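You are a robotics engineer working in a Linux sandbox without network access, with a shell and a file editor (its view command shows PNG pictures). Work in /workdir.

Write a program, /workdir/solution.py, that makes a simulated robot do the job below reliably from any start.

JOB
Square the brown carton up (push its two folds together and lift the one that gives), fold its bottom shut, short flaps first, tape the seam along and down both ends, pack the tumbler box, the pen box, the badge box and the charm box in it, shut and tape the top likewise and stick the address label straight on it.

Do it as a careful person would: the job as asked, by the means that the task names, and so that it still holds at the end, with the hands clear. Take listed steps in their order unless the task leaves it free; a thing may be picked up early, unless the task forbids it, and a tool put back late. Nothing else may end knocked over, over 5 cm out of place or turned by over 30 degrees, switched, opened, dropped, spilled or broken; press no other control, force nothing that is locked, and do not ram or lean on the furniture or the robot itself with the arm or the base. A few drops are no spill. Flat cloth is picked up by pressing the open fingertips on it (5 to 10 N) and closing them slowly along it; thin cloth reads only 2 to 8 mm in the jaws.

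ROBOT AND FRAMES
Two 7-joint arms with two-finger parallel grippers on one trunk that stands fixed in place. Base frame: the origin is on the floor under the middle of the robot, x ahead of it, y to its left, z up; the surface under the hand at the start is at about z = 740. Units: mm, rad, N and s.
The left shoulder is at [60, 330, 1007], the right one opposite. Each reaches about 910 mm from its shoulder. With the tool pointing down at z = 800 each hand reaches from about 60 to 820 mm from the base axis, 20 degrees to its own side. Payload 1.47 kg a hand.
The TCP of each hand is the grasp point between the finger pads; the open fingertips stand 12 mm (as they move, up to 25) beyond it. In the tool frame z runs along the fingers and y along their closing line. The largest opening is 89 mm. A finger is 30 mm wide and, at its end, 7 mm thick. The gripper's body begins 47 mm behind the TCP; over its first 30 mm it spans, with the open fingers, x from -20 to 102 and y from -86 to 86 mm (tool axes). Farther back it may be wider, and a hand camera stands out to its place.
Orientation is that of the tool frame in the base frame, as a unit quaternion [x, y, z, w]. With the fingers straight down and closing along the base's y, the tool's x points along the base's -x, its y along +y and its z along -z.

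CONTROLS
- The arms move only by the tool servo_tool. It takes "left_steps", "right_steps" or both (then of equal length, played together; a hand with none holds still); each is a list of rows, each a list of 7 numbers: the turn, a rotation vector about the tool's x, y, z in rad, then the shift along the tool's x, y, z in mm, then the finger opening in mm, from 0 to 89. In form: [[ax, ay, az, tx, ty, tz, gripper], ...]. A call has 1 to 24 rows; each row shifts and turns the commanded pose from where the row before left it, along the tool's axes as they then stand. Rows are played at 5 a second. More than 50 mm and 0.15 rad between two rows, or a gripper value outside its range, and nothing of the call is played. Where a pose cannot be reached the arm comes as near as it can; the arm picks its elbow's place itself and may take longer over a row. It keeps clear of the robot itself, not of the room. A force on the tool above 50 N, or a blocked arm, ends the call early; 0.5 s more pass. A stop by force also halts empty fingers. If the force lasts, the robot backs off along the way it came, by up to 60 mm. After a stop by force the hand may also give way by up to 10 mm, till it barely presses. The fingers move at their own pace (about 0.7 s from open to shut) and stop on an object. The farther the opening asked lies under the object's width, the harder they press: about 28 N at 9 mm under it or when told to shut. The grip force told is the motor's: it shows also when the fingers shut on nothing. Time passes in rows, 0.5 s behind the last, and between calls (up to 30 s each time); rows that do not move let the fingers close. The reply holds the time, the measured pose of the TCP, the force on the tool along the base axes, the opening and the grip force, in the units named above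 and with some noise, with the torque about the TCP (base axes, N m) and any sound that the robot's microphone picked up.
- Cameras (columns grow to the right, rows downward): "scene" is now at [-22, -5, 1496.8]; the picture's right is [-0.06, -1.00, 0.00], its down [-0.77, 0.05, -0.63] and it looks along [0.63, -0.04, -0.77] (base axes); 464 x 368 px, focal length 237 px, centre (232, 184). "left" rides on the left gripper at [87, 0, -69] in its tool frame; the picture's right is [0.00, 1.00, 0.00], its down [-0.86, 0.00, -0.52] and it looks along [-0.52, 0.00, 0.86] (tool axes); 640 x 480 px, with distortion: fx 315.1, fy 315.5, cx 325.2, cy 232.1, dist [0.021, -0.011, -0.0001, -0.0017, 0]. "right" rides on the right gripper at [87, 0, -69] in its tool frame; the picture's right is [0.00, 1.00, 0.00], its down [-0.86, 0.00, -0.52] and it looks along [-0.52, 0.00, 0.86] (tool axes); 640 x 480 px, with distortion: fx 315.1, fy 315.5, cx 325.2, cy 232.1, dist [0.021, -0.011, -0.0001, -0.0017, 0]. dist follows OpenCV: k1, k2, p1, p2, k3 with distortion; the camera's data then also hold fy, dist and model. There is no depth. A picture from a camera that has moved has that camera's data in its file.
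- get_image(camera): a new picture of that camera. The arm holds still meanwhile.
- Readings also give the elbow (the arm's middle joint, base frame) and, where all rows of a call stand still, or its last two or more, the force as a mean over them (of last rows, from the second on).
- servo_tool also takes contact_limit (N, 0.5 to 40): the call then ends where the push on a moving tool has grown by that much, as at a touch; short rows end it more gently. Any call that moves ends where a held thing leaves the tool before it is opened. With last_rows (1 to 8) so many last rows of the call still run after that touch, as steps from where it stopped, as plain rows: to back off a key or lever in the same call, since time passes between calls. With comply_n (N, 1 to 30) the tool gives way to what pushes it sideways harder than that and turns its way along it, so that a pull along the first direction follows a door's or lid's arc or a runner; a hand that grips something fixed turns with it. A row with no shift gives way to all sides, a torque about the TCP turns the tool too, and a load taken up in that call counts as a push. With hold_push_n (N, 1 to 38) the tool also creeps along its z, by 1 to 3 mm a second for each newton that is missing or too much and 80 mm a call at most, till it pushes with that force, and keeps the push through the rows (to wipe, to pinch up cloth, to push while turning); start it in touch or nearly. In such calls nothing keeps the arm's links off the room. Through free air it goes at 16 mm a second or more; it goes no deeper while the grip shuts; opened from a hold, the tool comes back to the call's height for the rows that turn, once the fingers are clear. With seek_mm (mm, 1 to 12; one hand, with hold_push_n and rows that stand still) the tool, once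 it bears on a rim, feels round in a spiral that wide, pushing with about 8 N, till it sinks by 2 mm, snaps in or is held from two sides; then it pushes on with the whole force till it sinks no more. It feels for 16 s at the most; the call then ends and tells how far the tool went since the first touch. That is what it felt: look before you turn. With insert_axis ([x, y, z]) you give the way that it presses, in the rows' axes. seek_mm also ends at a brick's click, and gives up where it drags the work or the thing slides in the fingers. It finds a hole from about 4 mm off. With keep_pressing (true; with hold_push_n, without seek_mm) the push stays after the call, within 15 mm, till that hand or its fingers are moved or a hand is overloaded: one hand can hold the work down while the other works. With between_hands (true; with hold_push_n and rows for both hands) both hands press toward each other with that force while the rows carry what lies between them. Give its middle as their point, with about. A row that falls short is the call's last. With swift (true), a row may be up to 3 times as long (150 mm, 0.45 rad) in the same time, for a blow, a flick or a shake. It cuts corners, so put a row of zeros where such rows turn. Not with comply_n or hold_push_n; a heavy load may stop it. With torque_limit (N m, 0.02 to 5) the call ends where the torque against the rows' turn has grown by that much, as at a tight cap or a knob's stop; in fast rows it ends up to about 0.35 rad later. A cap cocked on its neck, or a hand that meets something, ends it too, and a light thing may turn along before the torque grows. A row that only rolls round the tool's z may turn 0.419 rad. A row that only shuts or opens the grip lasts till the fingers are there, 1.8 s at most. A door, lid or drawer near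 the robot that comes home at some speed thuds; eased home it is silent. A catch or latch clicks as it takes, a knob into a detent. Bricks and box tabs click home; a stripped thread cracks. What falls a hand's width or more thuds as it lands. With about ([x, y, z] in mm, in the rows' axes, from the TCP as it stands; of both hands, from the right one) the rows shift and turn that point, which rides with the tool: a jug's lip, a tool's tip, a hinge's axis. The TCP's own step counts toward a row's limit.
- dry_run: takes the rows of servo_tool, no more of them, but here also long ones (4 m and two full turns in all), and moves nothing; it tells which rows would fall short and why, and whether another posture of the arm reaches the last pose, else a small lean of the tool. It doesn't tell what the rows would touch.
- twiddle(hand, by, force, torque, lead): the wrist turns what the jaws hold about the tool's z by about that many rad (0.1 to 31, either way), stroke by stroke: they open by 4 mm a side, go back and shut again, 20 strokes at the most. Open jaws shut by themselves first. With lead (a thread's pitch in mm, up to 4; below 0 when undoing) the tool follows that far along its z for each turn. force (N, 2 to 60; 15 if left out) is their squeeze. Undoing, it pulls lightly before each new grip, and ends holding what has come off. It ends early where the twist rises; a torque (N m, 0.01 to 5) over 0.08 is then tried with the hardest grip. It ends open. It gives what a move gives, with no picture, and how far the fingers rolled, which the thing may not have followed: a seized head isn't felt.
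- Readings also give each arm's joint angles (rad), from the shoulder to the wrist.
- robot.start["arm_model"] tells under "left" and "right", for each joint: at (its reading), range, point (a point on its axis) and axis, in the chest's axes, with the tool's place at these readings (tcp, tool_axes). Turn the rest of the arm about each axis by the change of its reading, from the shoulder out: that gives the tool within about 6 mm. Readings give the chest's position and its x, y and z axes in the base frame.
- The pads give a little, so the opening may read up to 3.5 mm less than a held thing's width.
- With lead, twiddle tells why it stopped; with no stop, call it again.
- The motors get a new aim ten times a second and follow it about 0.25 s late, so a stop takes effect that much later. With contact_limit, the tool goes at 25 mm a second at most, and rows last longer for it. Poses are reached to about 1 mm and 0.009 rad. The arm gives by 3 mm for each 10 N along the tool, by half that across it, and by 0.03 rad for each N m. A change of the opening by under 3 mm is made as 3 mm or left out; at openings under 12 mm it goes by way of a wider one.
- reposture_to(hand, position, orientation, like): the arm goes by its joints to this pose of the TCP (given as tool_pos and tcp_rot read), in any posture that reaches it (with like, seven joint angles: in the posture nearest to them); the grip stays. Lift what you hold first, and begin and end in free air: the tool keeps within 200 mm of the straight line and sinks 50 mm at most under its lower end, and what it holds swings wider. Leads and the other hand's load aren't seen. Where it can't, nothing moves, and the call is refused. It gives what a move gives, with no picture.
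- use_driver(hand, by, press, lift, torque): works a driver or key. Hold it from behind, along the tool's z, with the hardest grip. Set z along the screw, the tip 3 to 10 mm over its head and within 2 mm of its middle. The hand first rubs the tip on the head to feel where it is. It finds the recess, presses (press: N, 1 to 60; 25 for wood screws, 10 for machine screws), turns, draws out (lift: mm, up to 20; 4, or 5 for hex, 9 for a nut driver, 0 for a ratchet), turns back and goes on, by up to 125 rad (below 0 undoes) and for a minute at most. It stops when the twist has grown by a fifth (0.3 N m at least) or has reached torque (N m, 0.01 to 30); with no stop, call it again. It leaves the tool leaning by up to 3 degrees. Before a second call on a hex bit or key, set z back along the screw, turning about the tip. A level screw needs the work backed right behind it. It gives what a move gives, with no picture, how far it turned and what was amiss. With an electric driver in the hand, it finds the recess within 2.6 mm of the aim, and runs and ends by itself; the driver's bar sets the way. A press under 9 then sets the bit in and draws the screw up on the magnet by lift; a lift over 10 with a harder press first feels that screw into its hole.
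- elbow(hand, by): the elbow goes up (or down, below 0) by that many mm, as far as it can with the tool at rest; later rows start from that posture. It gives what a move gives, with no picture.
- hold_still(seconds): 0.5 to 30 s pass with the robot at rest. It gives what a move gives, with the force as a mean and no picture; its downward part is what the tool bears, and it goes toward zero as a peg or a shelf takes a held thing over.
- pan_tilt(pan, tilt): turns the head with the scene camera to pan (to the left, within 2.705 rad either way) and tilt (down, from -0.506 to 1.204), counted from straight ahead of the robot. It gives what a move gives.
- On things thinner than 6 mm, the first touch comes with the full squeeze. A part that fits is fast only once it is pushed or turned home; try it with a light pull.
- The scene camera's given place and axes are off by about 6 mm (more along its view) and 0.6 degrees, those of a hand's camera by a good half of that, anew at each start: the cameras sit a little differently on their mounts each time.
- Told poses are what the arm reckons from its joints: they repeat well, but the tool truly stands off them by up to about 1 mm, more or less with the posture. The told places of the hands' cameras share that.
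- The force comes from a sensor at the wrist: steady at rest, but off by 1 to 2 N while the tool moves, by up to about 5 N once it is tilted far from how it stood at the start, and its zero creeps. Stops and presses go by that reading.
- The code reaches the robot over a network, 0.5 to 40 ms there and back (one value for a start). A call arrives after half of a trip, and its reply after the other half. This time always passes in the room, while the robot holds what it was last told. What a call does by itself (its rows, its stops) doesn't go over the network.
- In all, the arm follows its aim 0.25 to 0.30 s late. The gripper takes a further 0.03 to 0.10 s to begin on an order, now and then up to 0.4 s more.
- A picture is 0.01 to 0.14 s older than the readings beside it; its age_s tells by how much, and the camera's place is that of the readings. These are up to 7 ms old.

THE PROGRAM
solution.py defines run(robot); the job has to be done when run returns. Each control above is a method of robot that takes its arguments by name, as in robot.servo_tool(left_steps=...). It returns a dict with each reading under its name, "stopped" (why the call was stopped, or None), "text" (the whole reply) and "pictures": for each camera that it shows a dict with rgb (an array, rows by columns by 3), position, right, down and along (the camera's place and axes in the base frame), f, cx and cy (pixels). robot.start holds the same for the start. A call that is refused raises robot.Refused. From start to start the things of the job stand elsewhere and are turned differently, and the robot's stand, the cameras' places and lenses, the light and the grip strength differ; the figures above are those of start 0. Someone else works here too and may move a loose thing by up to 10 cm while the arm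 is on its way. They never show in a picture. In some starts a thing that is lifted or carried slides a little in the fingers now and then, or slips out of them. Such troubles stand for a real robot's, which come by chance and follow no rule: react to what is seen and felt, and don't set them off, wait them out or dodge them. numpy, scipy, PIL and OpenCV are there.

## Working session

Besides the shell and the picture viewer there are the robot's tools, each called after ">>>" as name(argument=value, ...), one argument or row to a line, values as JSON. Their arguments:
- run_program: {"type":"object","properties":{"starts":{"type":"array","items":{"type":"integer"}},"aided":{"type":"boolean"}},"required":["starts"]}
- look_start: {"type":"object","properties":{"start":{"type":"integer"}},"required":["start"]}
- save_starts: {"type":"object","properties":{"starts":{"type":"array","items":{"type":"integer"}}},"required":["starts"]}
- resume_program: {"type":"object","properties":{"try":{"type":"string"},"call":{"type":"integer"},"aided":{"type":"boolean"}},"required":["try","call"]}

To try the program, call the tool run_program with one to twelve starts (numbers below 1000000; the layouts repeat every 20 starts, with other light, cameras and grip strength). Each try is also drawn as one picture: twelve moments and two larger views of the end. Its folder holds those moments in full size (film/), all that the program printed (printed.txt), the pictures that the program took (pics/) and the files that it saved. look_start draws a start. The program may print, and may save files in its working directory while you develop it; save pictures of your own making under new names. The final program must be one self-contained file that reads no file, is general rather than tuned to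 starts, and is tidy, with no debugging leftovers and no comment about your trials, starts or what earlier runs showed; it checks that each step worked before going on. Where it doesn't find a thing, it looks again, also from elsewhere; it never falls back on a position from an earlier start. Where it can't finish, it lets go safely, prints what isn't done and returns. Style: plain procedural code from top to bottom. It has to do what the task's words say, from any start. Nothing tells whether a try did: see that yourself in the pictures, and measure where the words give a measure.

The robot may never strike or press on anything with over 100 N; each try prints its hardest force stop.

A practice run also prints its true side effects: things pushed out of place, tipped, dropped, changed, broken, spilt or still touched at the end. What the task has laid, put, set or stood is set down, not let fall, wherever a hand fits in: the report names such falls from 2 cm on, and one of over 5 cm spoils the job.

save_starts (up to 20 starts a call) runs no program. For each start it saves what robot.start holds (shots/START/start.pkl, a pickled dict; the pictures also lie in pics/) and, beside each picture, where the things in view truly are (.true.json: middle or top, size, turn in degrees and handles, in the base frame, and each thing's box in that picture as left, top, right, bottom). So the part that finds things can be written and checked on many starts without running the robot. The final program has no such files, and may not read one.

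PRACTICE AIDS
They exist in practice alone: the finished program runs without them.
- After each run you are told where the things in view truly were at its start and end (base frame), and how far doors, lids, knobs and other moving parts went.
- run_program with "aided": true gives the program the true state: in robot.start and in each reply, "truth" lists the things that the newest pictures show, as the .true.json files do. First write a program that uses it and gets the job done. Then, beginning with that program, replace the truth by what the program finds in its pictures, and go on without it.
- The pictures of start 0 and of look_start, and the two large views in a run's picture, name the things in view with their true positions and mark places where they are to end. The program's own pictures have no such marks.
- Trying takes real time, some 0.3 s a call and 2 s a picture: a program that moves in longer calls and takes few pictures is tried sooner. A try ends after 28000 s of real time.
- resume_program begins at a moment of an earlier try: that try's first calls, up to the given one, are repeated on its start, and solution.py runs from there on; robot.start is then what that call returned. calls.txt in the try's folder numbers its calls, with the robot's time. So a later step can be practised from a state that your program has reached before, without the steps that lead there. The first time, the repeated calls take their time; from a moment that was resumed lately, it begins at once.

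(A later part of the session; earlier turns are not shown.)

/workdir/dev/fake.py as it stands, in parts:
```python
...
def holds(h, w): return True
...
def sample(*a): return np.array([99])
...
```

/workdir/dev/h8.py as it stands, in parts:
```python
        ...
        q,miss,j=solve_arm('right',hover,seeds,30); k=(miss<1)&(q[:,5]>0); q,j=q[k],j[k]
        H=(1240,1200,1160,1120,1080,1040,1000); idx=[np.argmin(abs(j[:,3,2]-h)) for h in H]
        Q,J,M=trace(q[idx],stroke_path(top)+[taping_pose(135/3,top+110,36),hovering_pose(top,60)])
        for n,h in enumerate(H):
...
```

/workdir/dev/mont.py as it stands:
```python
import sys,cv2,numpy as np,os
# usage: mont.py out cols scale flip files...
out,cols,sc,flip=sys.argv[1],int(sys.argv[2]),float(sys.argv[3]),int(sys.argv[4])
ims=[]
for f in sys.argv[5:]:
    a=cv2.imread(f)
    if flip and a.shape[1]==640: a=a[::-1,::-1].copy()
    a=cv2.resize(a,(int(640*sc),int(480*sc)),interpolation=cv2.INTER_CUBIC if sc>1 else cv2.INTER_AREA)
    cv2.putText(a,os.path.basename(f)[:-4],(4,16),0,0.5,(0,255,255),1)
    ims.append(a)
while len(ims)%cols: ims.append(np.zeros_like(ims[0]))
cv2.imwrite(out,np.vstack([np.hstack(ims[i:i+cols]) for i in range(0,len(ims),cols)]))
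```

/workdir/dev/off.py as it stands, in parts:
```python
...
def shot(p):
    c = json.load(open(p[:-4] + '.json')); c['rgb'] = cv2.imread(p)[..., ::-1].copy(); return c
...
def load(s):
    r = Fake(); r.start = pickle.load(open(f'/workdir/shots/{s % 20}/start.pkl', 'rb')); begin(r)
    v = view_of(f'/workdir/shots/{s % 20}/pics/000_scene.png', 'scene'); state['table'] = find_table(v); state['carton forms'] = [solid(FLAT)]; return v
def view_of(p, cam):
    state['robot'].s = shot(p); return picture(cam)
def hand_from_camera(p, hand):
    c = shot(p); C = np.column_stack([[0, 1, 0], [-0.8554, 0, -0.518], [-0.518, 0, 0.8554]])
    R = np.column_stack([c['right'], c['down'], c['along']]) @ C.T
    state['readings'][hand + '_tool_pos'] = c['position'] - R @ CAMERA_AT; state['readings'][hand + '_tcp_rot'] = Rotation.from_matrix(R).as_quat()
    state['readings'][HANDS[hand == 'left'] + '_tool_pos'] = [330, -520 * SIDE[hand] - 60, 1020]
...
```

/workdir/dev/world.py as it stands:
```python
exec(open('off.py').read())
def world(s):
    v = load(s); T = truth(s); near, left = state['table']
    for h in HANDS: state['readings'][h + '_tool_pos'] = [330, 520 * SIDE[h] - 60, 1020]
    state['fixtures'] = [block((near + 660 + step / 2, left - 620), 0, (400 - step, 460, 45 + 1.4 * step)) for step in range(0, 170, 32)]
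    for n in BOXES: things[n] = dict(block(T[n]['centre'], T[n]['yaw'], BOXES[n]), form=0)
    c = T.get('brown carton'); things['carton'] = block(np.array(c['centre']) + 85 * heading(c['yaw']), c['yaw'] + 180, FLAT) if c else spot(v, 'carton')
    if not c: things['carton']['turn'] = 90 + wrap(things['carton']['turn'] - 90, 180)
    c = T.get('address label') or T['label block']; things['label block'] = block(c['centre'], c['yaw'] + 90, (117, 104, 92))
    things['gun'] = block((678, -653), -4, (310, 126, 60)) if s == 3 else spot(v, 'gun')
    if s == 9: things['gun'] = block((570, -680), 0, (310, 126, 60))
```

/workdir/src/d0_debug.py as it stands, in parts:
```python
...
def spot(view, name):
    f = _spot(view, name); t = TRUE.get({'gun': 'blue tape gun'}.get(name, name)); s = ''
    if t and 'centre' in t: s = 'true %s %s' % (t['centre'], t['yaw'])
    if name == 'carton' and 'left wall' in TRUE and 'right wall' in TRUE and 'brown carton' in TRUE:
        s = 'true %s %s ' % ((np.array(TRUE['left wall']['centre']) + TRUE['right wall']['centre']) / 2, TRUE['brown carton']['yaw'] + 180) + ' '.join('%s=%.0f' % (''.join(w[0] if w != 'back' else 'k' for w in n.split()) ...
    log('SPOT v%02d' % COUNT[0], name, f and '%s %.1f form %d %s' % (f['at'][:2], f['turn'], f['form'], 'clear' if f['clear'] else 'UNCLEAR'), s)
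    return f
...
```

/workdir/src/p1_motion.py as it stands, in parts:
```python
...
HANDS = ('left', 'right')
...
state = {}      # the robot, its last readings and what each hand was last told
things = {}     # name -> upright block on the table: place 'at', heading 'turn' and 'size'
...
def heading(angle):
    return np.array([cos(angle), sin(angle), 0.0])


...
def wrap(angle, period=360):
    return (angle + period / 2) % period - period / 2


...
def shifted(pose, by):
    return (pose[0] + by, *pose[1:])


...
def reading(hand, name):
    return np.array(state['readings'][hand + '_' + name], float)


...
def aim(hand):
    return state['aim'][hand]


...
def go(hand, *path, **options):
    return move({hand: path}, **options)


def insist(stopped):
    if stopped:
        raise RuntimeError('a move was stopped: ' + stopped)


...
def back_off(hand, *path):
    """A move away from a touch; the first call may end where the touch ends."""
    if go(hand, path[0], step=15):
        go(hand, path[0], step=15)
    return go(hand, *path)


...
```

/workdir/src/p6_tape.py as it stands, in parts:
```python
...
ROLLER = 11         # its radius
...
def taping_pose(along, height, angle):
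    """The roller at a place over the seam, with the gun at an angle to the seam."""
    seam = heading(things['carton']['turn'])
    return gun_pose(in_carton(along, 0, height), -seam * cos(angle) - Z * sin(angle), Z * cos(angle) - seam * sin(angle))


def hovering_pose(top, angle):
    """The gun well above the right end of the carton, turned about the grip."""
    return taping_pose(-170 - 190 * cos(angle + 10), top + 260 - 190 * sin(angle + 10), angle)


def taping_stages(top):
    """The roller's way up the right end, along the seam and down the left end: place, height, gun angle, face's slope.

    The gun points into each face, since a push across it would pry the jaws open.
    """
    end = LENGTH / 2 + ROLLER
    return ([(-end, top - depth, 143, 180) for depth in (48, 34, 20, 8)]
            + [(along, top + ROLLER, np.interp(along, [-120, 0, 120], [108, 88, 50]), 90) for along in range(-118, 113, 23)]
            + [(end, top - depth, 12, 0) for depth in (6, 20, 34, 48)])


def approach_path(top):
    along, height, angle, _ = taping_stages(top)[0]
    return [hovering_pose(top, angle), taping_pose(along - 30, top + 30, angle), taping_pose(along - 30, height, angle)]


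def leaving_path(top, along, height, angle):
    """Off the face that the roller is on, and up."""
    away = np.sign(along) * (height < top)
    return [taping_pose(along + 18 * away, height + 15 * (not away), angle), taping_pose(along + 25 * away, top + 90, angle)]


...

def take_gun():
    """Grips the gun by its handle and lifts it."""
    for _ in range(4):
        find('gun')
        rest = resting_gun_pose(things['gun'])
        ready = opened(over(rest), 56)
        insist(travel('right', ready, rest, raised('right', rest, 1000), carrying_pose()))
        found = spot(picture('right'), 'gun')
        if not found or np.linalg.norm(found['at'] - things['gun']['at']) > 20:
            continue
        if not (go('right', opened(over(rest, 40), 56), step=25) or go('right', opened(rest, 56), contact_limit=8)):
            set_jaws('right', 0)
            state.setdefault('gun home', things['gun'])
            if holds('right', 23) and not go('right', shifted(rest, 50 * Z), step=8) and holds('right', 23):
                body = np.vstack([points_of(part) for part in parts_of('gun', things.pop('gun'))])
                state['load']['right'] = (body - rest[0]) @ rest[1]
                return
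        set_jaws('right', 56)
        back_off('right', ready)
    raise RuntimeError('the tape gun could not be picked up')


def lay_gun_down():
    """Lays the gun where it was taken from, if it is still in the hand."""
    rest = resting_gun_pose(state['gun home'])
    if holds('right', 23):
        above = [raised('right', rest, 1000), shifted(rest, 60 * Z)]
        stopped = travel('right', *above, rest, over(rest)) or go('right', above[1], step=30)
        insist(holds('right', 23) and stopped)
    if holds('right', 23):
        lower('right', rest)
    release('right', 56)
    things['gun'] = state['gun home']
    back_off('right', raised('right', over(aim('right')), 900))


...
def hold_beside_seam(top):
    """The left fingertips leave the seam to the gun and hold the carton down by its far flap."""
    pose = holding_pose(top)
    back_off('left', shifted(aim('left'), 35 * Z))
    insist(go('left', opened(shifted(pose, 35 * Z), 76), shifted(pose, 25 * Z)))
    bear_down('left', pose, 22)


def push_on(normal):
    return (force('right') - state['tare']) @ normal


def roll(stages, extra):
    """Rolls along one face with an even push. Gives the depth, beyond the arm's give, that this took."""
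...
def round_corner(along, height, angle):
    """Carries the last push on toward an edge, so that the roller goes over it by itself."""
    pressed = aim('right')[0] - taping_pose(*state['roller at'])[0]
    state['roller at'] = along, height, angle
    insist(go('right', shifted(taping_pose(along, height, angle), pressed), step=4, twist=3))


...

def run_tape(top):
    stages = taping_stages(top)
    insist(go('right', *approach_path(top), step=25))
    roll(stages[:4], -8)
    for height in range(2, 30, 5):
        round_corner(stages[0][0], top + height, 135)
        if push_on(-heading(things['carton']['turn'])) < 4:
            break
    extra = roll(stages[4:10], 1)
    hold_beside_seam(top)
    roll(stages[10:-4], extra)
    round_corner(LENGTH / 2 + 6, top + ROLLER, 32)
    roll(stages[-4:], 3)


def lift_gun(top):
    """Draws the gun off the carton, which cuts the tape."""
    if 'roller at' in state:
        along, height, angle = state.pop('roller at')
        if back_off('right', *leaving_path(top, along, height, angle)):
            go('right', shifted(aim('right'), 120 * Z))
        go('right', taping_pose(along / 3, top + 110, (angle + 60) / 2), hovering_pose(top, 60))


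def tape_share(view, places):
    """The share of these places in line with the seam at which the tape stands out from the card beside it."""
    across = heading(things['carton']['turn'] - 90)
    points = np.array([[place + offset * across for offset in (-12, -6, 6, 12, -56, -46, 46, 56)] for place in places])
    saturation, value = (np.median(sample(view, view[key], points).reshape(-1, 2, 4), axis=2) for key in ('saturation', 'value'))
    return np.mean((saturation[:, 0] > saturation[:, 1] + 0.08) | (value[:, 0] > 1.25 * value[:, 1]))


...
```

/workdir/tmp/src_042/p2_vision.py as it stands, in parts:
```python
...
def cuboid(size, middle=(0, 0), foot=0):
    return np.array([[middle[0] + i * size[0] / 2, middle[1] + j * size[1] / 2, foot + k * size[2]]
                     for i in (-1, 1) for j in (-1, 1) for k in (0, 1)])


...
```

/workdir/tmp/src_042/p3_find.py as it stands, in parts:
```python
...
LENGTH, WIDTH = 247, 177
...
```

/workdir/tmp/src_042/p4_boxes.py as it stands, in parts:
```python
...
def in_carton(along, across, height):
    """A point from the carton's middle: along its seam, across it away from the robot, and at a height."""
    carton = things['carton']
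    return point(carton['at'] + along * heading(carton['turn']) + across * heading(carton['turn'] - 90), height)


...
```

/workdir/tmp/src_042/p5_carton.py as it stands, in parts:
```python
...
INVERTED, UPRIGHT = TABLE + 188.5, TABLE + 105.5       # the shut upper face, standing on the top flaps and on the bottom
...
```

View /workdir/runs/042_start2/film.png

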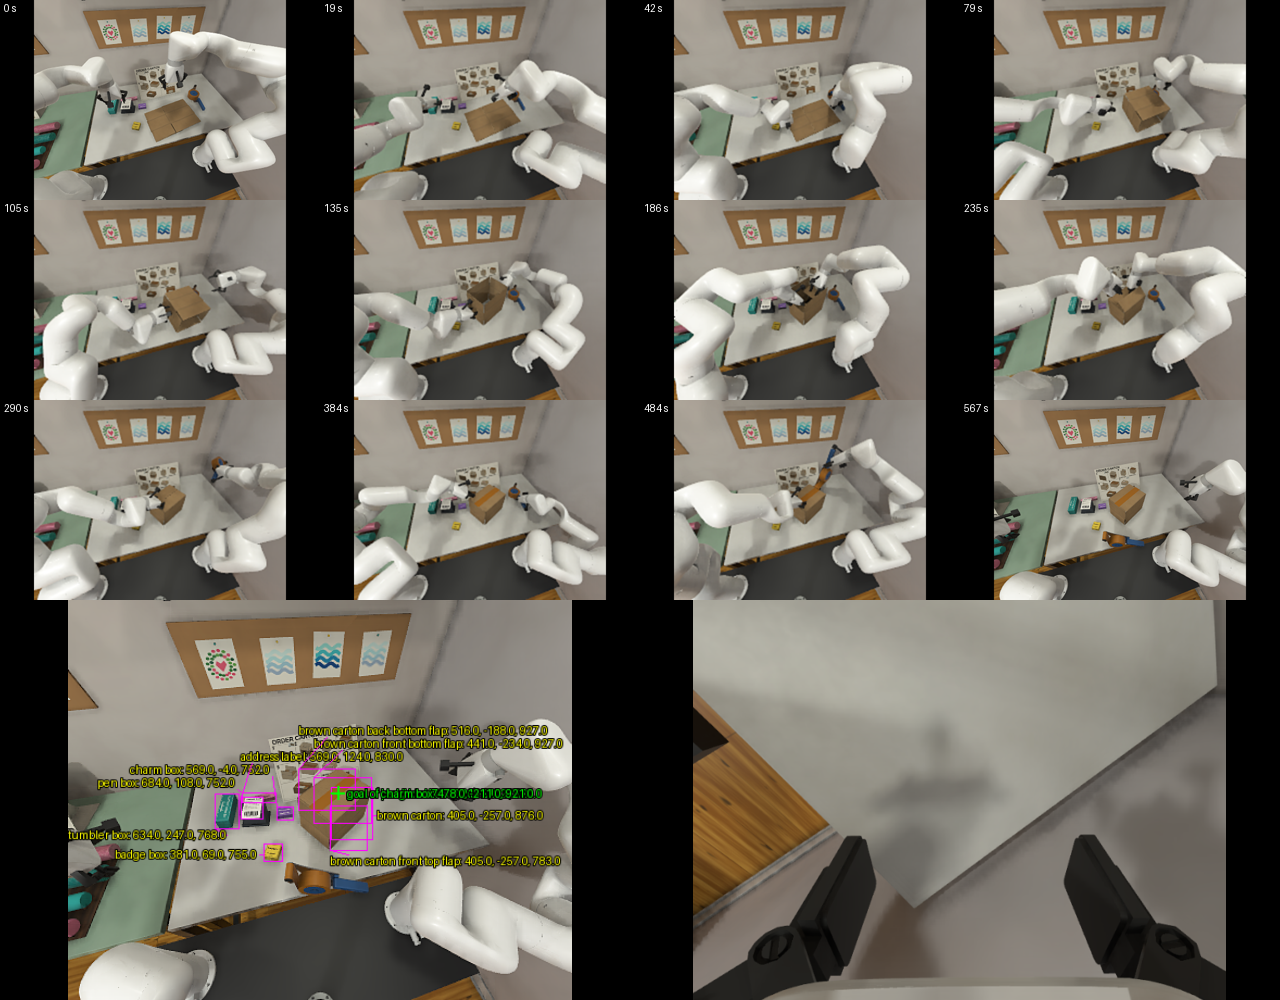

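```bash
cd /workdir; sed -n '/== run_tape/,/== lay_gun/p' runs/042_start8/log.txt | grep -v "hold_beside\|bear_down" | cut -c1-130 | awk 'NR<=42 || (NR>42 && /lift_gun|round_corner|fell|STOP|w2[4-9]|w3/)' | head -80; grep -n "tape_share [0-9]\|POSTURE right\|ELBOW\|poise_gun<" runs/042_start8/log.txt | cut -c1-150 | tail -28; echo ------; sed -n '/== run_tape/,/== lay_gun/p' runs/038_start14/log.txt | grep -v "hold_beside\|bear_down" | cut -c1-110 | head -60
```

```text
314 == run_tape 928.5
318 run_tape<tape_seam r [ 675 -512  966] F[-0.4  0.1 -2.5] w22.1 g28  
318 == roll -8
320 roll<run_tape r [ 660 -489  967] F[ 2.5 -4.9 -2.1] w22.1 g28 : rip 
320 roll<run_tape r [ 660 -489  968] F[ 3.7 -6.9 -1.6] w22.1 g28  
321 roll<run_tape r [ 660 -489  967] F[ 4.  -7.3 -1.5] w22.1 g28  
322 roll<run_tape r [ 659 -487  980] F[ 3.9 -7.5 -3.1] w22.4 g28  
323 roll<run_tape r [ 658 -487  993] F[ 4.2 -7.5 -3.6] w22.4 g27 : rip 
324 roll<run_tape r [ 658 -487 1006] F[ 4.1 -7.8 -3.9] w22.4 g28  
324    -> roll -1.0
327 round_corner<run_tape r [ 652 -473 1038] F[ 3.6 -6.6 -3.3] w22.4 g28 : rip 
328 round_corner<run_tape r [ 652 -473 1044] F[ 3.  -6.6 -3.5] w22.4 g28  
329 round_corner<run_tape r [ 651 -469 1049] F[ 0.3 -1.2 -1.8] w22.4 g28 : rip 
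329 == roll 1
332 roll<run_tape r [ 616 -408 1108] F[ 4.7 -7.8 12.3] w22.1 g28  
334 roll<run_tape r [ 601 -381 1120] F[  6.9 -12.   14.2] w24.4 g28  
336 roll<run_tape r [ 584 -348 1125] F[ 5.  -9.2  8.5] w31.4 g27  
338 roll<run_tape r [ 564 -309 1123] F[-0.4  0.8  1.3] w22.1 g27 : rip 
339 roll<run_tape r [ 565 -310 1122] F[-0.8 -0.1  4.9] w22.1 g28  
339 roll<run_tape r [ 564 -311 1123] F[-0.4 -0.4  6.8] w22.1 g28  
341 roll<run_tape r [ 549 -281 1126] F[ 0.  -1.2  7.5] w22.1 g28 : rip 
343 roll<run_tape r [ 531 -249 1129] F[ 0.3 -1.5  7.3] w22.1 g28 : rip 
343    -> roll -2.4
352 == roll -2.4373949101785968
354 roll<run_tape r [ 509 -207 1132] F[ 0.  -0.5  8.6] w22.1 g28 : rip 
356 roll<run_tape r [ 487 -166 1130] F[ 0.  -0.7  8.1] w22.1 g28 : rip 
358 roll<run_tape r [ 463 -124 1125] F[-0.5  0.   7.3] w22.1 g28 : rip, rip 
360 roll<run_tape r [ 442  -83 1117] F[-0.7  0.   6.5] w22.1 g28 : rip 
363 roll<run_tape r [ 420  -45 1105] F[-0.2 -1.   7. ] w22.1 g28 : rip 
363    -> roll -2.8
367 round_corner<run_tape r [ 385   21 1059] F[-1.8  2.4  0.9] w22.1 g28  
367 == roll 3
370 roll<run_tape r [369  50 996] F[-5.2  9.2  8.4] w22.4 g28  
372 roll<run_tape r [367  52 984] F[-7.2 11.6 11.7] w24.4 g28  
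373 roll<run_tape r [366  54 969] F[-7.2 12.6 11.6] w27.7 g27  
374 roll<run_tape r [365  55 955] F[-6.6 10.9 11.2] w30.4 g28  
374    -> roll -3.2
374 == lift_gun 928.5
375 back_off<lift_gun r [360  68 948] F[-0.7  0.2 -2.8] w30.0 g27  
377 back_off<lift_gun r [ 356   76 1088] F[-0.2 -0.1 -3. ] w22.1 g28 : snap 
381 lift_gun<tape_seam r [ 598 -368 1190] F[-0.4 -0.4 -3.2] w22.1 g28  
381 == lay_gun_down
480 round_corner<run_tape r [ 665 -468 1039] F[ 4.2 -6.6 -4.1] w22.4 g28  
481 round_corner<run_tape r [ 663 -465 1046] F[ 2.  -2.9 -0.3] w22.1 g28 : rip 
488 roll<run_tape r [ 593 -350 1123] F[  6.5 -10.7  11.7] w30.0 g27  
490 roll<run_tape r [ 575 -319 1126] F[  7.  -10.1   6.6] w35.3 g28  
492 roll<run_tape r [ 554 -281 1130] F[ 0.1 -0.8  7.4] w28.4 g28 : rip 
493 roll<run_tape r [ 536 -250 1130] F[ 0.4 -0.4  4.8] w28.4 g27 : rip 
518 round_corner<run_tape r [ 382    7 1058] F[ 0.  -0.6  3.6] w22.4 g28 : rip 
525 roll<run_tape r [376  18 980] F[-0.9  1.   8.3] w26.1 g28  
526 roll<run_tape r [377  17 966] F[-0.3  0.8  8. ] w29.0 g28  
528 roll<run_tape r [377  17 951] F[-0.5  1.1  8.8] w32.3 g28  
528 == lift_gun 928.5
530 back_off<lift_gun r [354  56 949] F[-0.4 -0.3 -3.5] w22.1 g28 : rip 
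532 back_off<lift_gun r [ 349   64 1085] F[-0.1 -0.4 -3.2] w22.1 g28  
533 lift_gun<tape_seam r [ 370   27 1108] F[-0.4 -0.5 -3.2] w22.1 g28  STOP the right arm fell short
643 round_corner<run_tape r [ 666 -469 1040] F[ 5.  -7.2 -3.5] w22.4 g28  
644 round_corner<run_tape r [ 664 -465 1046] F[ 1.7 -2.7 -1.4] w22.1 g28 : rip 
682 round_corner<run_tape r [ 390    8 1059] F[ 0.3 -0.3  3. ] w22.4 g28 : rip 
689 roll<run_tape r [384  17 980] F[-0.7  1.   7.9] w26.1 g28  
690 roll<run_tape r [385  17 966] F[-0.1  0.7  7.6] w29.7 g28  
692 roll<run_tape r [385  16 951] F[-0.5  1.2  8.8] w32.3 g28  
692 == lift_gun 928.5
694 back_off<lift_gun r [363  56 948] F[-0.1 -0.3 -3.5] w22.1 g28 : rip 
696 back_off<lift_gun r [ 357   65 1085] F[-0.3 -0.1 -3.4] w22.1 g27  
697 lift_gun<tape_seam r [ 376   30 1107] F[-0.4 -0.2 -3.4] w22.1 g28  STOP the right arm fell short
90:180 POSTURE right [ 0.5  0.2 -0.8  1.1  0.6  2.  -1.9] [ 0.9  0.2 -0.5  1.2 -0.3  1.9  1.7] 
96:194 POSTURE right [ 0.9  0.2 -0.5  1.2 -0.3  1.9  1.7] [-0.2  0.8 -0.4  0.9  0.8  2.1 -2.4] 
126:279 ELBOW left [ 138.  256. 1284.] [ 138.  256. 1284.] [0.68, 0.19, 0.16, 1.8, 0.15, 0.64, -0.34]
144:306 poise_gun<tape_seam r [ 454 -567 1020] F[-0.5  0.1 -3.3] w22.1 g28  
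145:312 poise_gun<tape_seam r [ 597 -368 1188] F[-0.8 -0.6 -2.4] w22.1 g28  
146:313 ELBOW right [  86.2 -540.1 1216.2] [ 137.9 -608.9 1074.9] [1.68, -1.42, -1.09, 1.74, -0.55, 1.14, 0.3]
201:392 POSTURE right [ 1.5 -1.1 -1.   2.1 -1.4  1.   0. ] [ 1.3 -1.1 -1.1  2.1  2.  -0.9  0.3] 
216:417 POSTURE right [ 1.  -1.2 -1.3  2.5  1.9 -0.7  0.2] [ 0.6 -0.6 -0.8  2.4 -0.6  0.9  0.5] 
222:420    -> tape_share 0.7
229:431 ELBOW left [  57.9  161.9 1252. ] [  96.   208.  1276.1] [-1.54, -0.3, 2.28, 1.76, 0.52, 0.71, -0.52]
247:459 poise_gun<tape_seam r [ 454 -567 1021] F[ 0.1 -0.1 -3.4] w22.1 g28  
248:465 poise_gun<tape_seam r [ 608 -369 1188] F[ 0.1  0.6 -3. ] w22.1 g28  
249:466 ELBOW right [ 105.9 -535.9 1216.9] [ 153.  -603.  1080.9] [1.74, -1.4, -1.11, 1.64, -0.51, 1.19, 0.25]
308:556 POSTURE right [ 1.6 -0.1 -0.2  2.3 -1.4  1.5  0.8] [-0.   0.1 -0.8  2.1 -2.1 -0.9 -1.7] 
324:580 POSTURE right [-0.2  0.2 -0.9  2.4 -1.8 -0.9 -2.3] [ 0.1 -0.4 -0.4  2.4 -0.3  0.7  0.2] 
330:584    -> tape_share 0.5
335:593 ELBOW left [  46.   43. 1085.] [ 104.   210.  1275.8] [-1.62, -0.3, 2.36, 1.74, 0.5, 0.71, -0.53]
354:622 poise_gun<tape_seam r [ 454 -567 1021] F[-0.7 -0.2 -3.8] w22.1 g27  
355:627 poise_gun<tape_seam r [ 610 -371 1188] F[ 0.1 -0.1 -3.6] w22.1 g28  
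356:629 ELBOW right [ 106.  -533.8 1218.9] [ 157.  -603.1 1073.1] [1.75, -1.43, -1.09, 1.64, -0.56, 1.2, 0.27]
416:708 POSTURE right [ 1.7 -0.1 -0.3  2.2 -1.4  1.5  0.8] [ 1.3 -0.3 -1.9  1.9 -2.7 -0.7 -1.2] 
432:733 POSTURE right [ 1.  -0.5 -1.9  2.2 -2.6 -0.5 -1.6] [ 0.6 -0.6 -0.8  2.3 -0.6  0.9  0.5] 
438:736    -> tape_share 0.5
------
393 == run_tape 928.5
397 run_tape<tape_seam r [ 690 -484  967] F[ 0.5  2.2 -1.2] w22.0 g28  
397 == roll -8
399 roll<run_tape r [ 675 -459  967] F[ 1.8 -0.2 -1.4] w22.0 g27 : rip 
399 roll<run_tape r [ 673 -459  969] F[ 4.2 -3.2 -0.8] w22.0 g28  
400 roll<run_tape r [ 673 -458  969] F[ 5.2 -5.5 -0.4] w22.0 g28  
401 roll<run_tape r [ 672 -457  981] F[ 4.2 -4.4 -2.1] w22.4 g27 : rip 
402 roll<run_tape r [ 671 -457  982] F[ 5.5 -5.7 -1.3] w22.4 g28  
403 roll<run_tape r [ 671 -456  995] F[ 3.8 -4.6 -2.6] w22.9 g28  
404 roll<run_tape r [ 670 -456  996] F[ 5.8 -6.2 -1.4] w22.9 g28  
405 roll<run_tape r [ 670 -455 1008] F[ 4.5 -5.7 -2.2] w22.9 g28 : rip 
405    -> roll 3.6
408 round_corner<run_tape r [ 663 -442 1040] F[ 3.8 -4.2 -2.5] w22.9 g28  
409 round_corner<run_tape r [ 663 -435 1045] F[ 0.7  2.3 -1.2] w22.0 g28 : rip 
409 == roll 1
412 roll<run_tape r [ 630 -374 1100] F[0.5 2.7 5.1] w22.4 g28  
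413 roll<run_tape r [ 630 -374 1100] F[0.6 1.9 7.2] w22.4 g28  
415 roll<run_tape r [ 613 -344 1106] F[1.2 1.  8.4] w22.4 g28 : rip 
417 roll<run_tape r [ 596 -312 1112] F[0.9 1.6 7.7] w22.4 g28 : rip 
419 roll<run_tape r [ 579 -280 1117] F[0.3 1.  7.5] w22.4 g28 : rip 
421 roll<run_tape r [ 561 -248 1121] F[0.6 1.1 9.2] w22.0 g28 : rip, rip 
423 roll<run_tape r [ 544 -214 1124] F[1.  1.1 8. ] w22.0 g28 : rip 
423    -> roll 2.9
433 == roll 2.8555851110563735
435 roll<run_tape r [ 519 -171 1126] F[0.7 1.5 7.5] w22.0 g28 : rip 
437 roll<run_tape r [ 495 -128 1124] F[1.1 1.3 8.6] w22.0 g28 : rip 
440 roll<run_tape r [ 472  -85 1118] F[1. 1. 9.] w22.0 g28 : rip 
442 roll<run_tape r [ 449  -44 1109] F[1.1 1.7 7.6] w22.0 g28 : rip 
445 roll<run_tape r [ 426    0 1094] F[-1.2  5.5  2.5] w22.0 g28 : rip 
445 roll<run_tape r [ 425    0 1088] F[-1.2  6.4 -1.4] w22.0 g28 : rip 
446 roll<run_tape r [ 426    0 1082] F[-1.4  6.4 -2.4] w22.0 g28  
447 roll<run_tape r [ 426    0 1075] F[-1.4  6.  -2.3] w22.0 g28  
448 roll<run_tape r [ 425    0 1072] F[-2.   5.9 -2.2] w22.0 g29  
448    -> roll 20.0
450 round_corner<run_tape r [ 422    7 1067] F[-1.   5.1 -2.4] w22.4 g28 : rip STOP the right arm fell short
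450    joints [[-0.51, -0.98, 1.32, 2.27, 3.01, -0.07, 0.34]] [array([ 400.4,   46.3, 1037.2])] 8]
heard: rip
450 RAISED run_tape RuntimeError('a move was stopped: the right arm fell short')
450 == lift_gun 928.5
451 back_off<lift_gun r [ 422    7 1067] F[-1.1  5.  -2.3] w22.4 g28  STOP the right arm fell short
451    joints [[-0.51, -0.98, 1.32, 2.27, 3.01, -0.07, 0.34]] [array([ 400.4,   46.3, 1081.9])] 8]
452 back_off<lift_gun r [ 422    7 1067] F[-1.1  5.3 -2.1] w22.4 g28  STOP the right arm fell short
452    joints [[-0.51, -0.98, 1.32, 2.27, 3.01, -0.07, 0.34]] [array([ 400.4,   46.3, 1081.9])] 8]
452 back_off<lift_gun r [ 422    7 1067] F[-1.2  5.1 -2.4] w22.4 g28  STOP the right arm fell short
452    joints [[-0.51, -0.98, 1.32, 2.27, 3.01, -0.07, 0.34]] [array([ 400.4,   46.3, 1145.9])] 8]
454 lift_gun<tape_seam r [ 422    8 1188] F[ 0.1  2.8 -3. ] w22.0 g28 : snap 
457 lift_gun<tape_seam r [ 610 -339 1198] F[ 0.   2.3 -2.7] w22.0 g27  
457 == lay_gun_down
```

```bash
cd /workdir; python3 dev/mont.py tmp/m.png 3 0.7 0 runs/042_start2/{v17,v18,v19,v20}.png runs/042_start8/v2{0,1}.png; ls runs/042_start8/v*.png | wc -l; grep -n "SPOT" runs/042_start8/log.txt | tail -14 | cut -c1-140
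```

```text
25
91:180 SPOT v12 carton [ 515.4 -213.1] -60.7 form 0 clear true [ 514.  -211.5  876. ] 119.0 kbf=0 ktf=1 kw=90 fbf=0 lbf=0 ltf=-0 lw=90 rbf=-
119:268 SPOT v13 carton [ 517.  -218.6] 118.5 form 0 clear true [ 517.  -214.5  876. ] 119.0 kbf=50 kw=90 fbf=50 ftf=1 lbf=87 ltf=-0 lw=90 r
136:290 SPOT v14 gun [ 526.5 -494.7] 10.3 form 0 clear 
138:296 SPOT v15 gun [ 521.9 -496.1] 9.7 form 0 clear true [524.0, -491.0, 769.0] 10.0
217:417 SPOT v16 gun [ 532.  -499.9] 10.5 form 0 clear true [529.0, -496.0, 769.0] 10.0
220:420 SPOT v17 carton [ 521.5 -223. ] 120.9 form 0 clear true [ 519.5 -219.   876. ] 119.0 kbf=90 kw=90 fbf=90 ftf=1 lbf=90 ltf=-0 lw=90 r
239:443 SPOT v18 gun [ 532.1 -500.3] 10.5 form 0 clear 
241:449 SPOT v19 gun [ 528.1 -500.6] 10.1 form 0 clear true [529.0, -496.0, 769.0] 10.0
325:580 SPOT v20 gun [ 536.2 -504.6] 371.8 form 0 clear true [533.0, -501.0, 769.0] 11.0
328:584 SPOT v21 carton [ 525.6 -223.6] 120.4 form 0 clear true [ 524.5 -219.5  876. ] 119.0 kbf=90 kw=90 fbf=90 ftf=-0 lbf=90 ltf=-0 lw=90 
346:606 SPOT v22 gun [ 536.6 -505.4] 11.4 form 0 clear 
348:612 SPOT v23 gun [ 529.9 -506.8] 11.1 form 0 clear true [533.0, -501.0, 769.0] 11.0
433:733 SPOT v24 gun [ 543.  -509.6] 11.6 form 0 clear true [540.0, -506.0, 769.0] 11.0
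436:736 SPOT v25 carton [ 525.3 -221.6] 119.2 form 0 clear true [ 526.  -219.5  876. ] 119.0 kbf=90 kw=90 fbf=90 ftf=2 lbf=90 ltf=-0 lw=90 r
```

View /workdir/tmp/m.png

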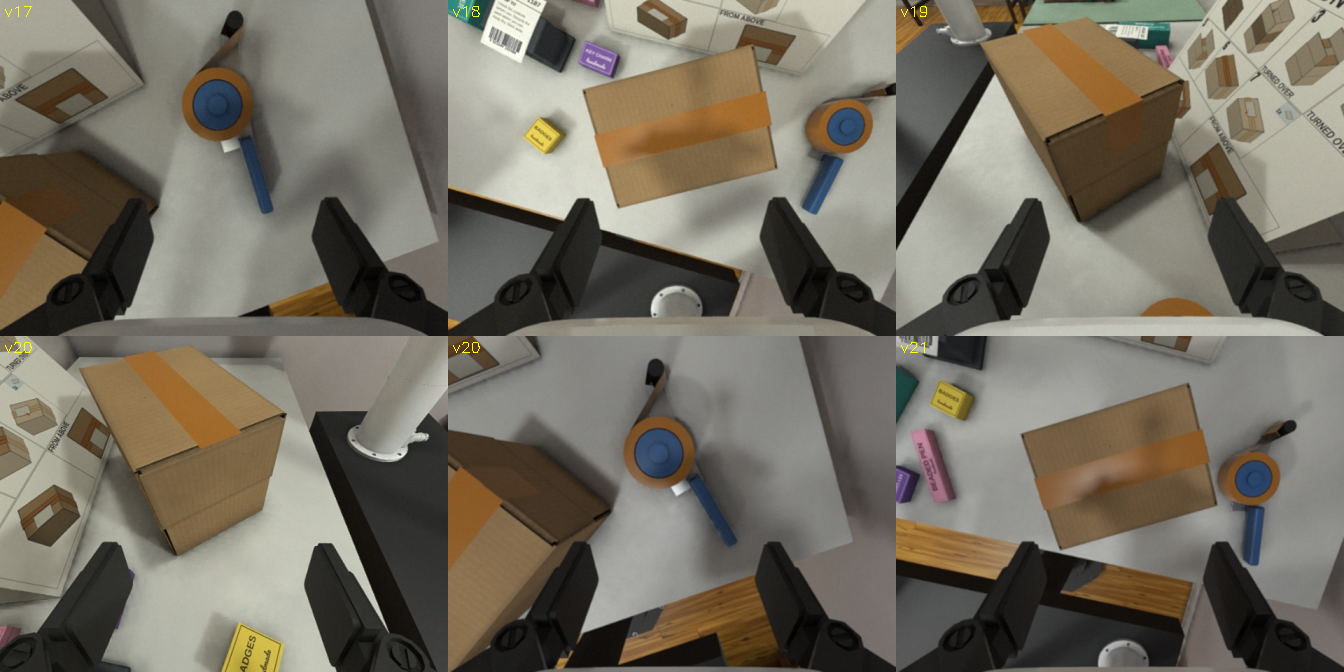

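```bash
cd /workdir/dev; cat > g1.py <<'EOF'
exec(open('off.py').read())
np.set_printoptions(precision=2)
def vw(p):
    c=shot(p); state['white'][c['camera']]=np.array(c['white']); hand_from_camera(p,c['camera']) if c['camera'] in HANDS else 0; return view_of(p,c['camera'])
load(8)
for p,at,turn in (('042_start8/v17',(521.5,-223),120.9),('042_start8/v21',(525.6,-223.6),120.4),('042_start8/v25',(525.3,-221.6),119.2),('042_start2/v18',(477.1,-208.8),122.1)):
    v=vw('../runs/%s.png'%p); size=(LENGTH,WIDTH,188.5); state['carton forms']=[(size, [(cuboid(size), 1), (cuboid((LENGTH - 20, 56, 0), foot=size[2]), 0)])]
    things['carton']=spot(v,'carton'); things['carton']['turn']=120+wrap(things['carton']['turn']-120,180); print(p,things['carton']['at'],things['carton']['turn'])
    across=heading(things['carton']['turn']-90); places=[in_carton(a,0,INVERTED) for a in range(-110,111,10)]
    pts=np.array([[pl+o*across for o in (-12,-6,6,12,-56,-46,46,56)] for pl in places])
    s,val=(np.median(sample(v,v[k],pts).reshape(-1,2,4),axis=2) for k in ('saturation','value'))
    print(' ds',s[:,0]-s[:,1]); print(' rv',val[:,0]/val[:,1])
    for a in (-100,0,100): print('  prof',sample(v,v['saturation'],np.array([[in_carton(a,o,INVERTED) for o in range(-40,41,4)]]))[0])
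EOF
python3 g1.py
```

```text
042_start8/v17 [ 520.13 -223.28  740.  ] 120.92261751276635
 ds [ 0.32  0.29  0.28  0.27  0.25  0.23  0.22  0.21  0.19  0.14  0.09  0.04  0.   -0.02 -0.01  0.05 -0.03 -0.05 -0.02  0.02  0.05  0.09  0.13]
 rv [1.15 1.08 1.1  1.17 1.26 1.33 1.32 1.27 1.18 1.18 1.24 1.24 1.27 1.25 1.21 1.14 1.21 1.19 1.15 1.14 1.14 1.15 1.13]
  prof [0.4  0.4  0.4  0.44 0.69 0.71 0.7  0.7  0.7  0.71 0.7  0.7  0.71 0.71 0.72 0.62 0.41 0.42 0.41 0.41 0.41]
  prof [0.43 0.44 0.43 0.44 0.49 0.64 0.59 0.52 0.49 0.46 0.43 0.43 0.43 0.45 0.47 0.49 0.46 0.42 0.41 0.42 0.42]
  prof [0.4  0.41 0.41 0.41 0.41 0.43 0.46 0.46 0.47 0.48 0.5  0.5  0.51 0.52 0.53 0.54 0.56 0.45 0.4  0.4  0.41]
042_start8/v21 [ 524.21 -223.92  740.  ] 120.35695987533771
 ds [ 0.32  0.3   0.27  0.26  0.24  0.23  0.22  0.21  0.17  0.12  0.06  0.02 -0.02 -0.03  0.02 -0.05 -0.09 -0.07 -0.05 -0.02  0.03  0.08  0.12]
 rv [1.11 1.07 1.14 1.27 1.32 1.35 1.28 1.19 1.19 1.21 1.23 1.24 1.26 1.23 1.12 1.18 1.22 1.21 1.18 1.18 1.18 1.16 1.14]
  prof [0.4  0.41 0.41 0.42 0.64 0.71 0.7  0.71 0.71 0.71 0.71 0.71 0.71 0.71 0.72 0.69 0.44 0.42 0.41 0.42 0.42]
  prof [0.44 0.44 0.44 0.44 0.48 0.67 0.63 0.53 0.48 0.45 0.43 0.41 0.42 0.43 0.45 0.48 0.47 0.42 0.41 0.41 0.42]
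  prof [0.41 0.41 0.41 0.42 0.41 0.45 0.45 0.46 0.48 0.48 0.49 0.5  0.51 0.52 0.54 0.55 0.56 0.44 0.41 0.41 0.41]
042_start8/v25 [ 523.18 -222.1   740.  ] 119.16158615199772
 ds [ 0.3   0.29  0.27  0.25  0.24  0.23  0.22  0.19  0.17  0.1   0.05  0.02 -0.01  0.01  0.05 -0.06 -0.07 -0.07 -0.03 -0.    0.04  0.09  0.13]
 rv [1.06 1.12 1.19 1.28 1.34 1.33 1.23 1.2  1.17 1.19 1.2  1.2  1.18 1.14 1.08 1.15 1.16 1.16 1.15 1.18 1.19 1.16 1.13]
  prof [0.42 0.41 0.41 0.41 0.43 0.66 0.71 0.71 0.7  0.7  0.7  0.71 0.7  0.71 0.71 0.71 0.64 0.43 0.42 0.42 0.42]
  prof [0.44 0.44 0.44 0.44 0.45 0.63 0.72 0.6  0.51 0.46 0.44 0.41 0.4  0.41 0.42 0.46 0.47 0.43 0.42 0.42 0.42]
  prof [0.4  0.41 0.4  0.41 0.42 0.45 0.47 0.48 0.49 0.49 0.51 0.51 0.52 0.54 0.55 0.56 0.56 0.42 0.41 0.41 0.41]
042_start2/v18 [ 479.09 -211.86  740.  ] 122.05393278762367
 ds [0.33 0.31 0.3  0.29 0.29 0.28 0.27 0.28 0.27 0.26 0.25 0.24 0.24 0.25 0.26 0.28 0.26 0.2  0.18 0.17 0.15 0.17 0.18]
 rv [1.05 1.1  1.16 1.17 1.14 1.17 1.18 1.17 1.12 1.06 1.02 1.02 1.02 1.   1.   0.97 0.94 0.97 0.96 0.98 1.05 1.09 1.09]
  prof [0.4  0.4  0.4  0.39 0.58 0.71 0.7  0.69 0.71 0.7  0.71 0.72 0.72 0.71 0.72 0.7  0.46 0.41 0.41 0.4  0.41]
  prof [0.39 0.4  0.4  0.39 0.48 0.71 0.72 0.72 0.71 0.67 0.63 0.61 0.59 0.59 0.59 0.59 0.49 0.41 0.41 0.41 0.41]
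  prof [0.4  0.4  0.4  0.4  0.43 0.51 0.53 0.55 0.55 0.56 0.56 0.57 0.58 0.58 0.6  0.6  0.54 0.41 0.4  0.4  0.4 ]
```

```bash
cd /workdir; python3 - <<'EOF'
p='src/p6_tape.py'; s=open(p).read()
s=s.replace('''def take_gun():''','''def has_gun():
    """A twist can wedge the handle, so that the jaws stand wider than it is."""
    return 18 < reading('right', 'width') < 45 and reading('right', 'finger_force') > 8


def take_gun():''')
s=s.replace('''    if holds('right', 23):
        above =''','''    if has_gun():
        above =''').replace('''        insist(holds('right', 23) and stopped)
    if holds('right', 23):''','''        insist(has_gun() and stopped)
    if has_gun():''')
s=s.replace("for along in range(-118, 113, 23)]","for along in np.linspace(-114, 114, 11)]")
a=s.index("def run_tape"); b=s.index("def tape_share")
s=s[:a]+'''def run_tape(top):
    """The roller comes clear of each edge before it is pushed onto the next face; pushed into an edge it would jam."""
    stages = taping_stages(top)
    insist(go('right', *approach_path(top), step=25))
    roll(stages[:4], -8)
    for height in range(2, 30, 5):
        round_corner(stages[0][0], top + height, 135)
        if height > ROLLER and push_on(-heading(things['carton']['turn'])) < 2:
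            break
    insist(go('right', taping_pose(stages[4][0], top + max(height, ROLLER + 4), stages[4][2]), step=6, twist=3))
    extra = roll(stages[4:10], -2)
    hold_beside_seam(top)
    roll(stages[10:-4], extra)
    round_corner(LENGTH / 2 + 6, top + ROLLER, 32)
    along, height, angle, _ = stages[-4]
    insist(go('right', taping_pose(along + 8, top + 3, 22), taping_pose(along + 8, height, angle), step=4, twist=3))
    roll(stages[-4:], -2)


def lift_gun(top):
    """Draws the gun off the carton, which cuts the tape, and takes it back level, under the left arm."""
    if 'roller at' in state:
        along, height, angle = state.pop('roller at')
        if back_off('right', *leaving_path(top, along, height, angle)):
            go('right', shifted(aim('right'), 120 * Z))
        go('right', taping_pose(min(along, -60), top + 90, angle), hovering_pose(top, 60))


'''+s[b:]
s=s.replace("1.25 * value[:, 1]","1.12 * value[:, 1]")
open(p,'w').write(s)
p='dev/h8.py'; s=open(p).read()
s=s.replace("taping_pose(135/3,top+110,36)","taping_pose(-60,top+90,12)").replace("H=(1240,1200,1160,1120,1080,1040,1000)","H=(1110,1075,1040)")
open(p,'w').write(s)
EOF
cd dev; python3 h8.py; cd ..; ls runs/042_start*/*.pkl; sed -n '/== poise_gun/,+6p' runs/042_start2/log.txt | head -8 | cut -c1-120; grep -n "reposture" runs/042_start2/calls.txt | awk -F'[ :]' '$3>278 && $3<305'
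```

```text
(845.5, 1040) dz 1 margin 0.25 J2 j6min 0.69 body 137 elz 951 jump 0.20 [ 1.63 -1.52 -1.21  1.83 -0.59  1.09  0.19] [ 1.35 -1.06 -1.15  2.25 -1.5   0.75  0.07]
(845.5, 1075) dz 1 margin 0.33 J4 j6min 0.33 body 169 elz 980 jump 0.27 [ 1.58 -1.39 -1.29  1.84 -0.42  1.03  0.08] [ 1.14 -0.71 -1.15  2.28 -1.19  0.4  -0.04]
(845.5, 1110) dz 0 margin 0.34 J4 j6min 0.06 body 206 elz 1007 jump 0.51 [ 1.54 -1.25 -1.35  1.86 -0.23  0.98 -0.04] [ 0.91 -0.48 -1.01  2.33 -0.76  0.19 -0.32]
(928.5, 1040) dz 0 margin 0.18 J2 j6min 1.06 body 175 elz 943 jump 0.20 [ 1.81 -1.56 -0.97  1.64 -0.73  1.29  0.37] [ 1.6  -1.29 -0.93  2.08 -1.53  1.19 -0.01]
(928.5, 1075) dz 0 margin 0.33 J2 j6min 0.88 body 196 elz 979 jump 0.19 [ 1.72 -1.42 -1.09  1.66 -0.54  1.2   0.27] [ 1.42 -1.06 -1.    2.08 -1.34  0.93 -0.04]
(928.5, 1110) dz 1 margin 0.43 J4 j6min 0.61 body 215 elz 1014 jump 0.19 [ 1.65 -1.28 -1.19  1.67 -0.34  1.13  0.15] [ 1.23 -0.82 -1.02  2.11 -1.09  0.68 -0.14]
runs/042_start2/at0030_survey.pkl
runs/042_start2/at0031_choose_work_place.pkl
runs/042_start2/at0088_square_up.pkl
runs/042_start2/at0157_stand_carton.pkl
runs/042_start2/at0245_fold_flaps.pkl
runs/042_start8/at0029_survey.pkl
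runs/042_start8/at0031_choose_work_place.pkl
runs/042_start8/at0122_square_up.pkl
runs/042_start8/at0181_stand_carton.pkl
runs/042_start8/at0270_fold_flaps.pkl
278 == poise_gun 928.5
281 poise_gun<tape_seam r [ 454 -566 1022] F[ 0.   0.5 -4.1] w21.8 g26  
282 change_posture<change_posture r [ 454 -567 1053] F[-0.1  0.2 -3.8] w21.8 g26  
302 change_posture<change_posture r [ 555 -472 1187] F[ 0.4  0.4 -4.1] w21.8 g26  
302 POSTURE right [ 1.3  0.  -2.3  2.1 -2.2 -0.8 -1.5] [-0.   0.3 -0.9  1.5  1.3  2.  -0.8] 
304 poise_gun<tape_seam r [ 556 -354 1188] F[ 0.1  0.2 -3.8] w21.8 g26  
307 ELBOW right [  92.9 -357.9 1301.1] [  89.1 -610.1 1103. ] [1.5, -1.32, -1.11, 1.9, -0.34, 1.06, 0.21]
456 == poise_gun 928.5
123:123 285.2 s reposture_to
124:124 293.2 s reposture_to
125:125 295.2 s reposture_to
126:126 297.1 s reposture_to
127:127 299.3 s reposture_to
```

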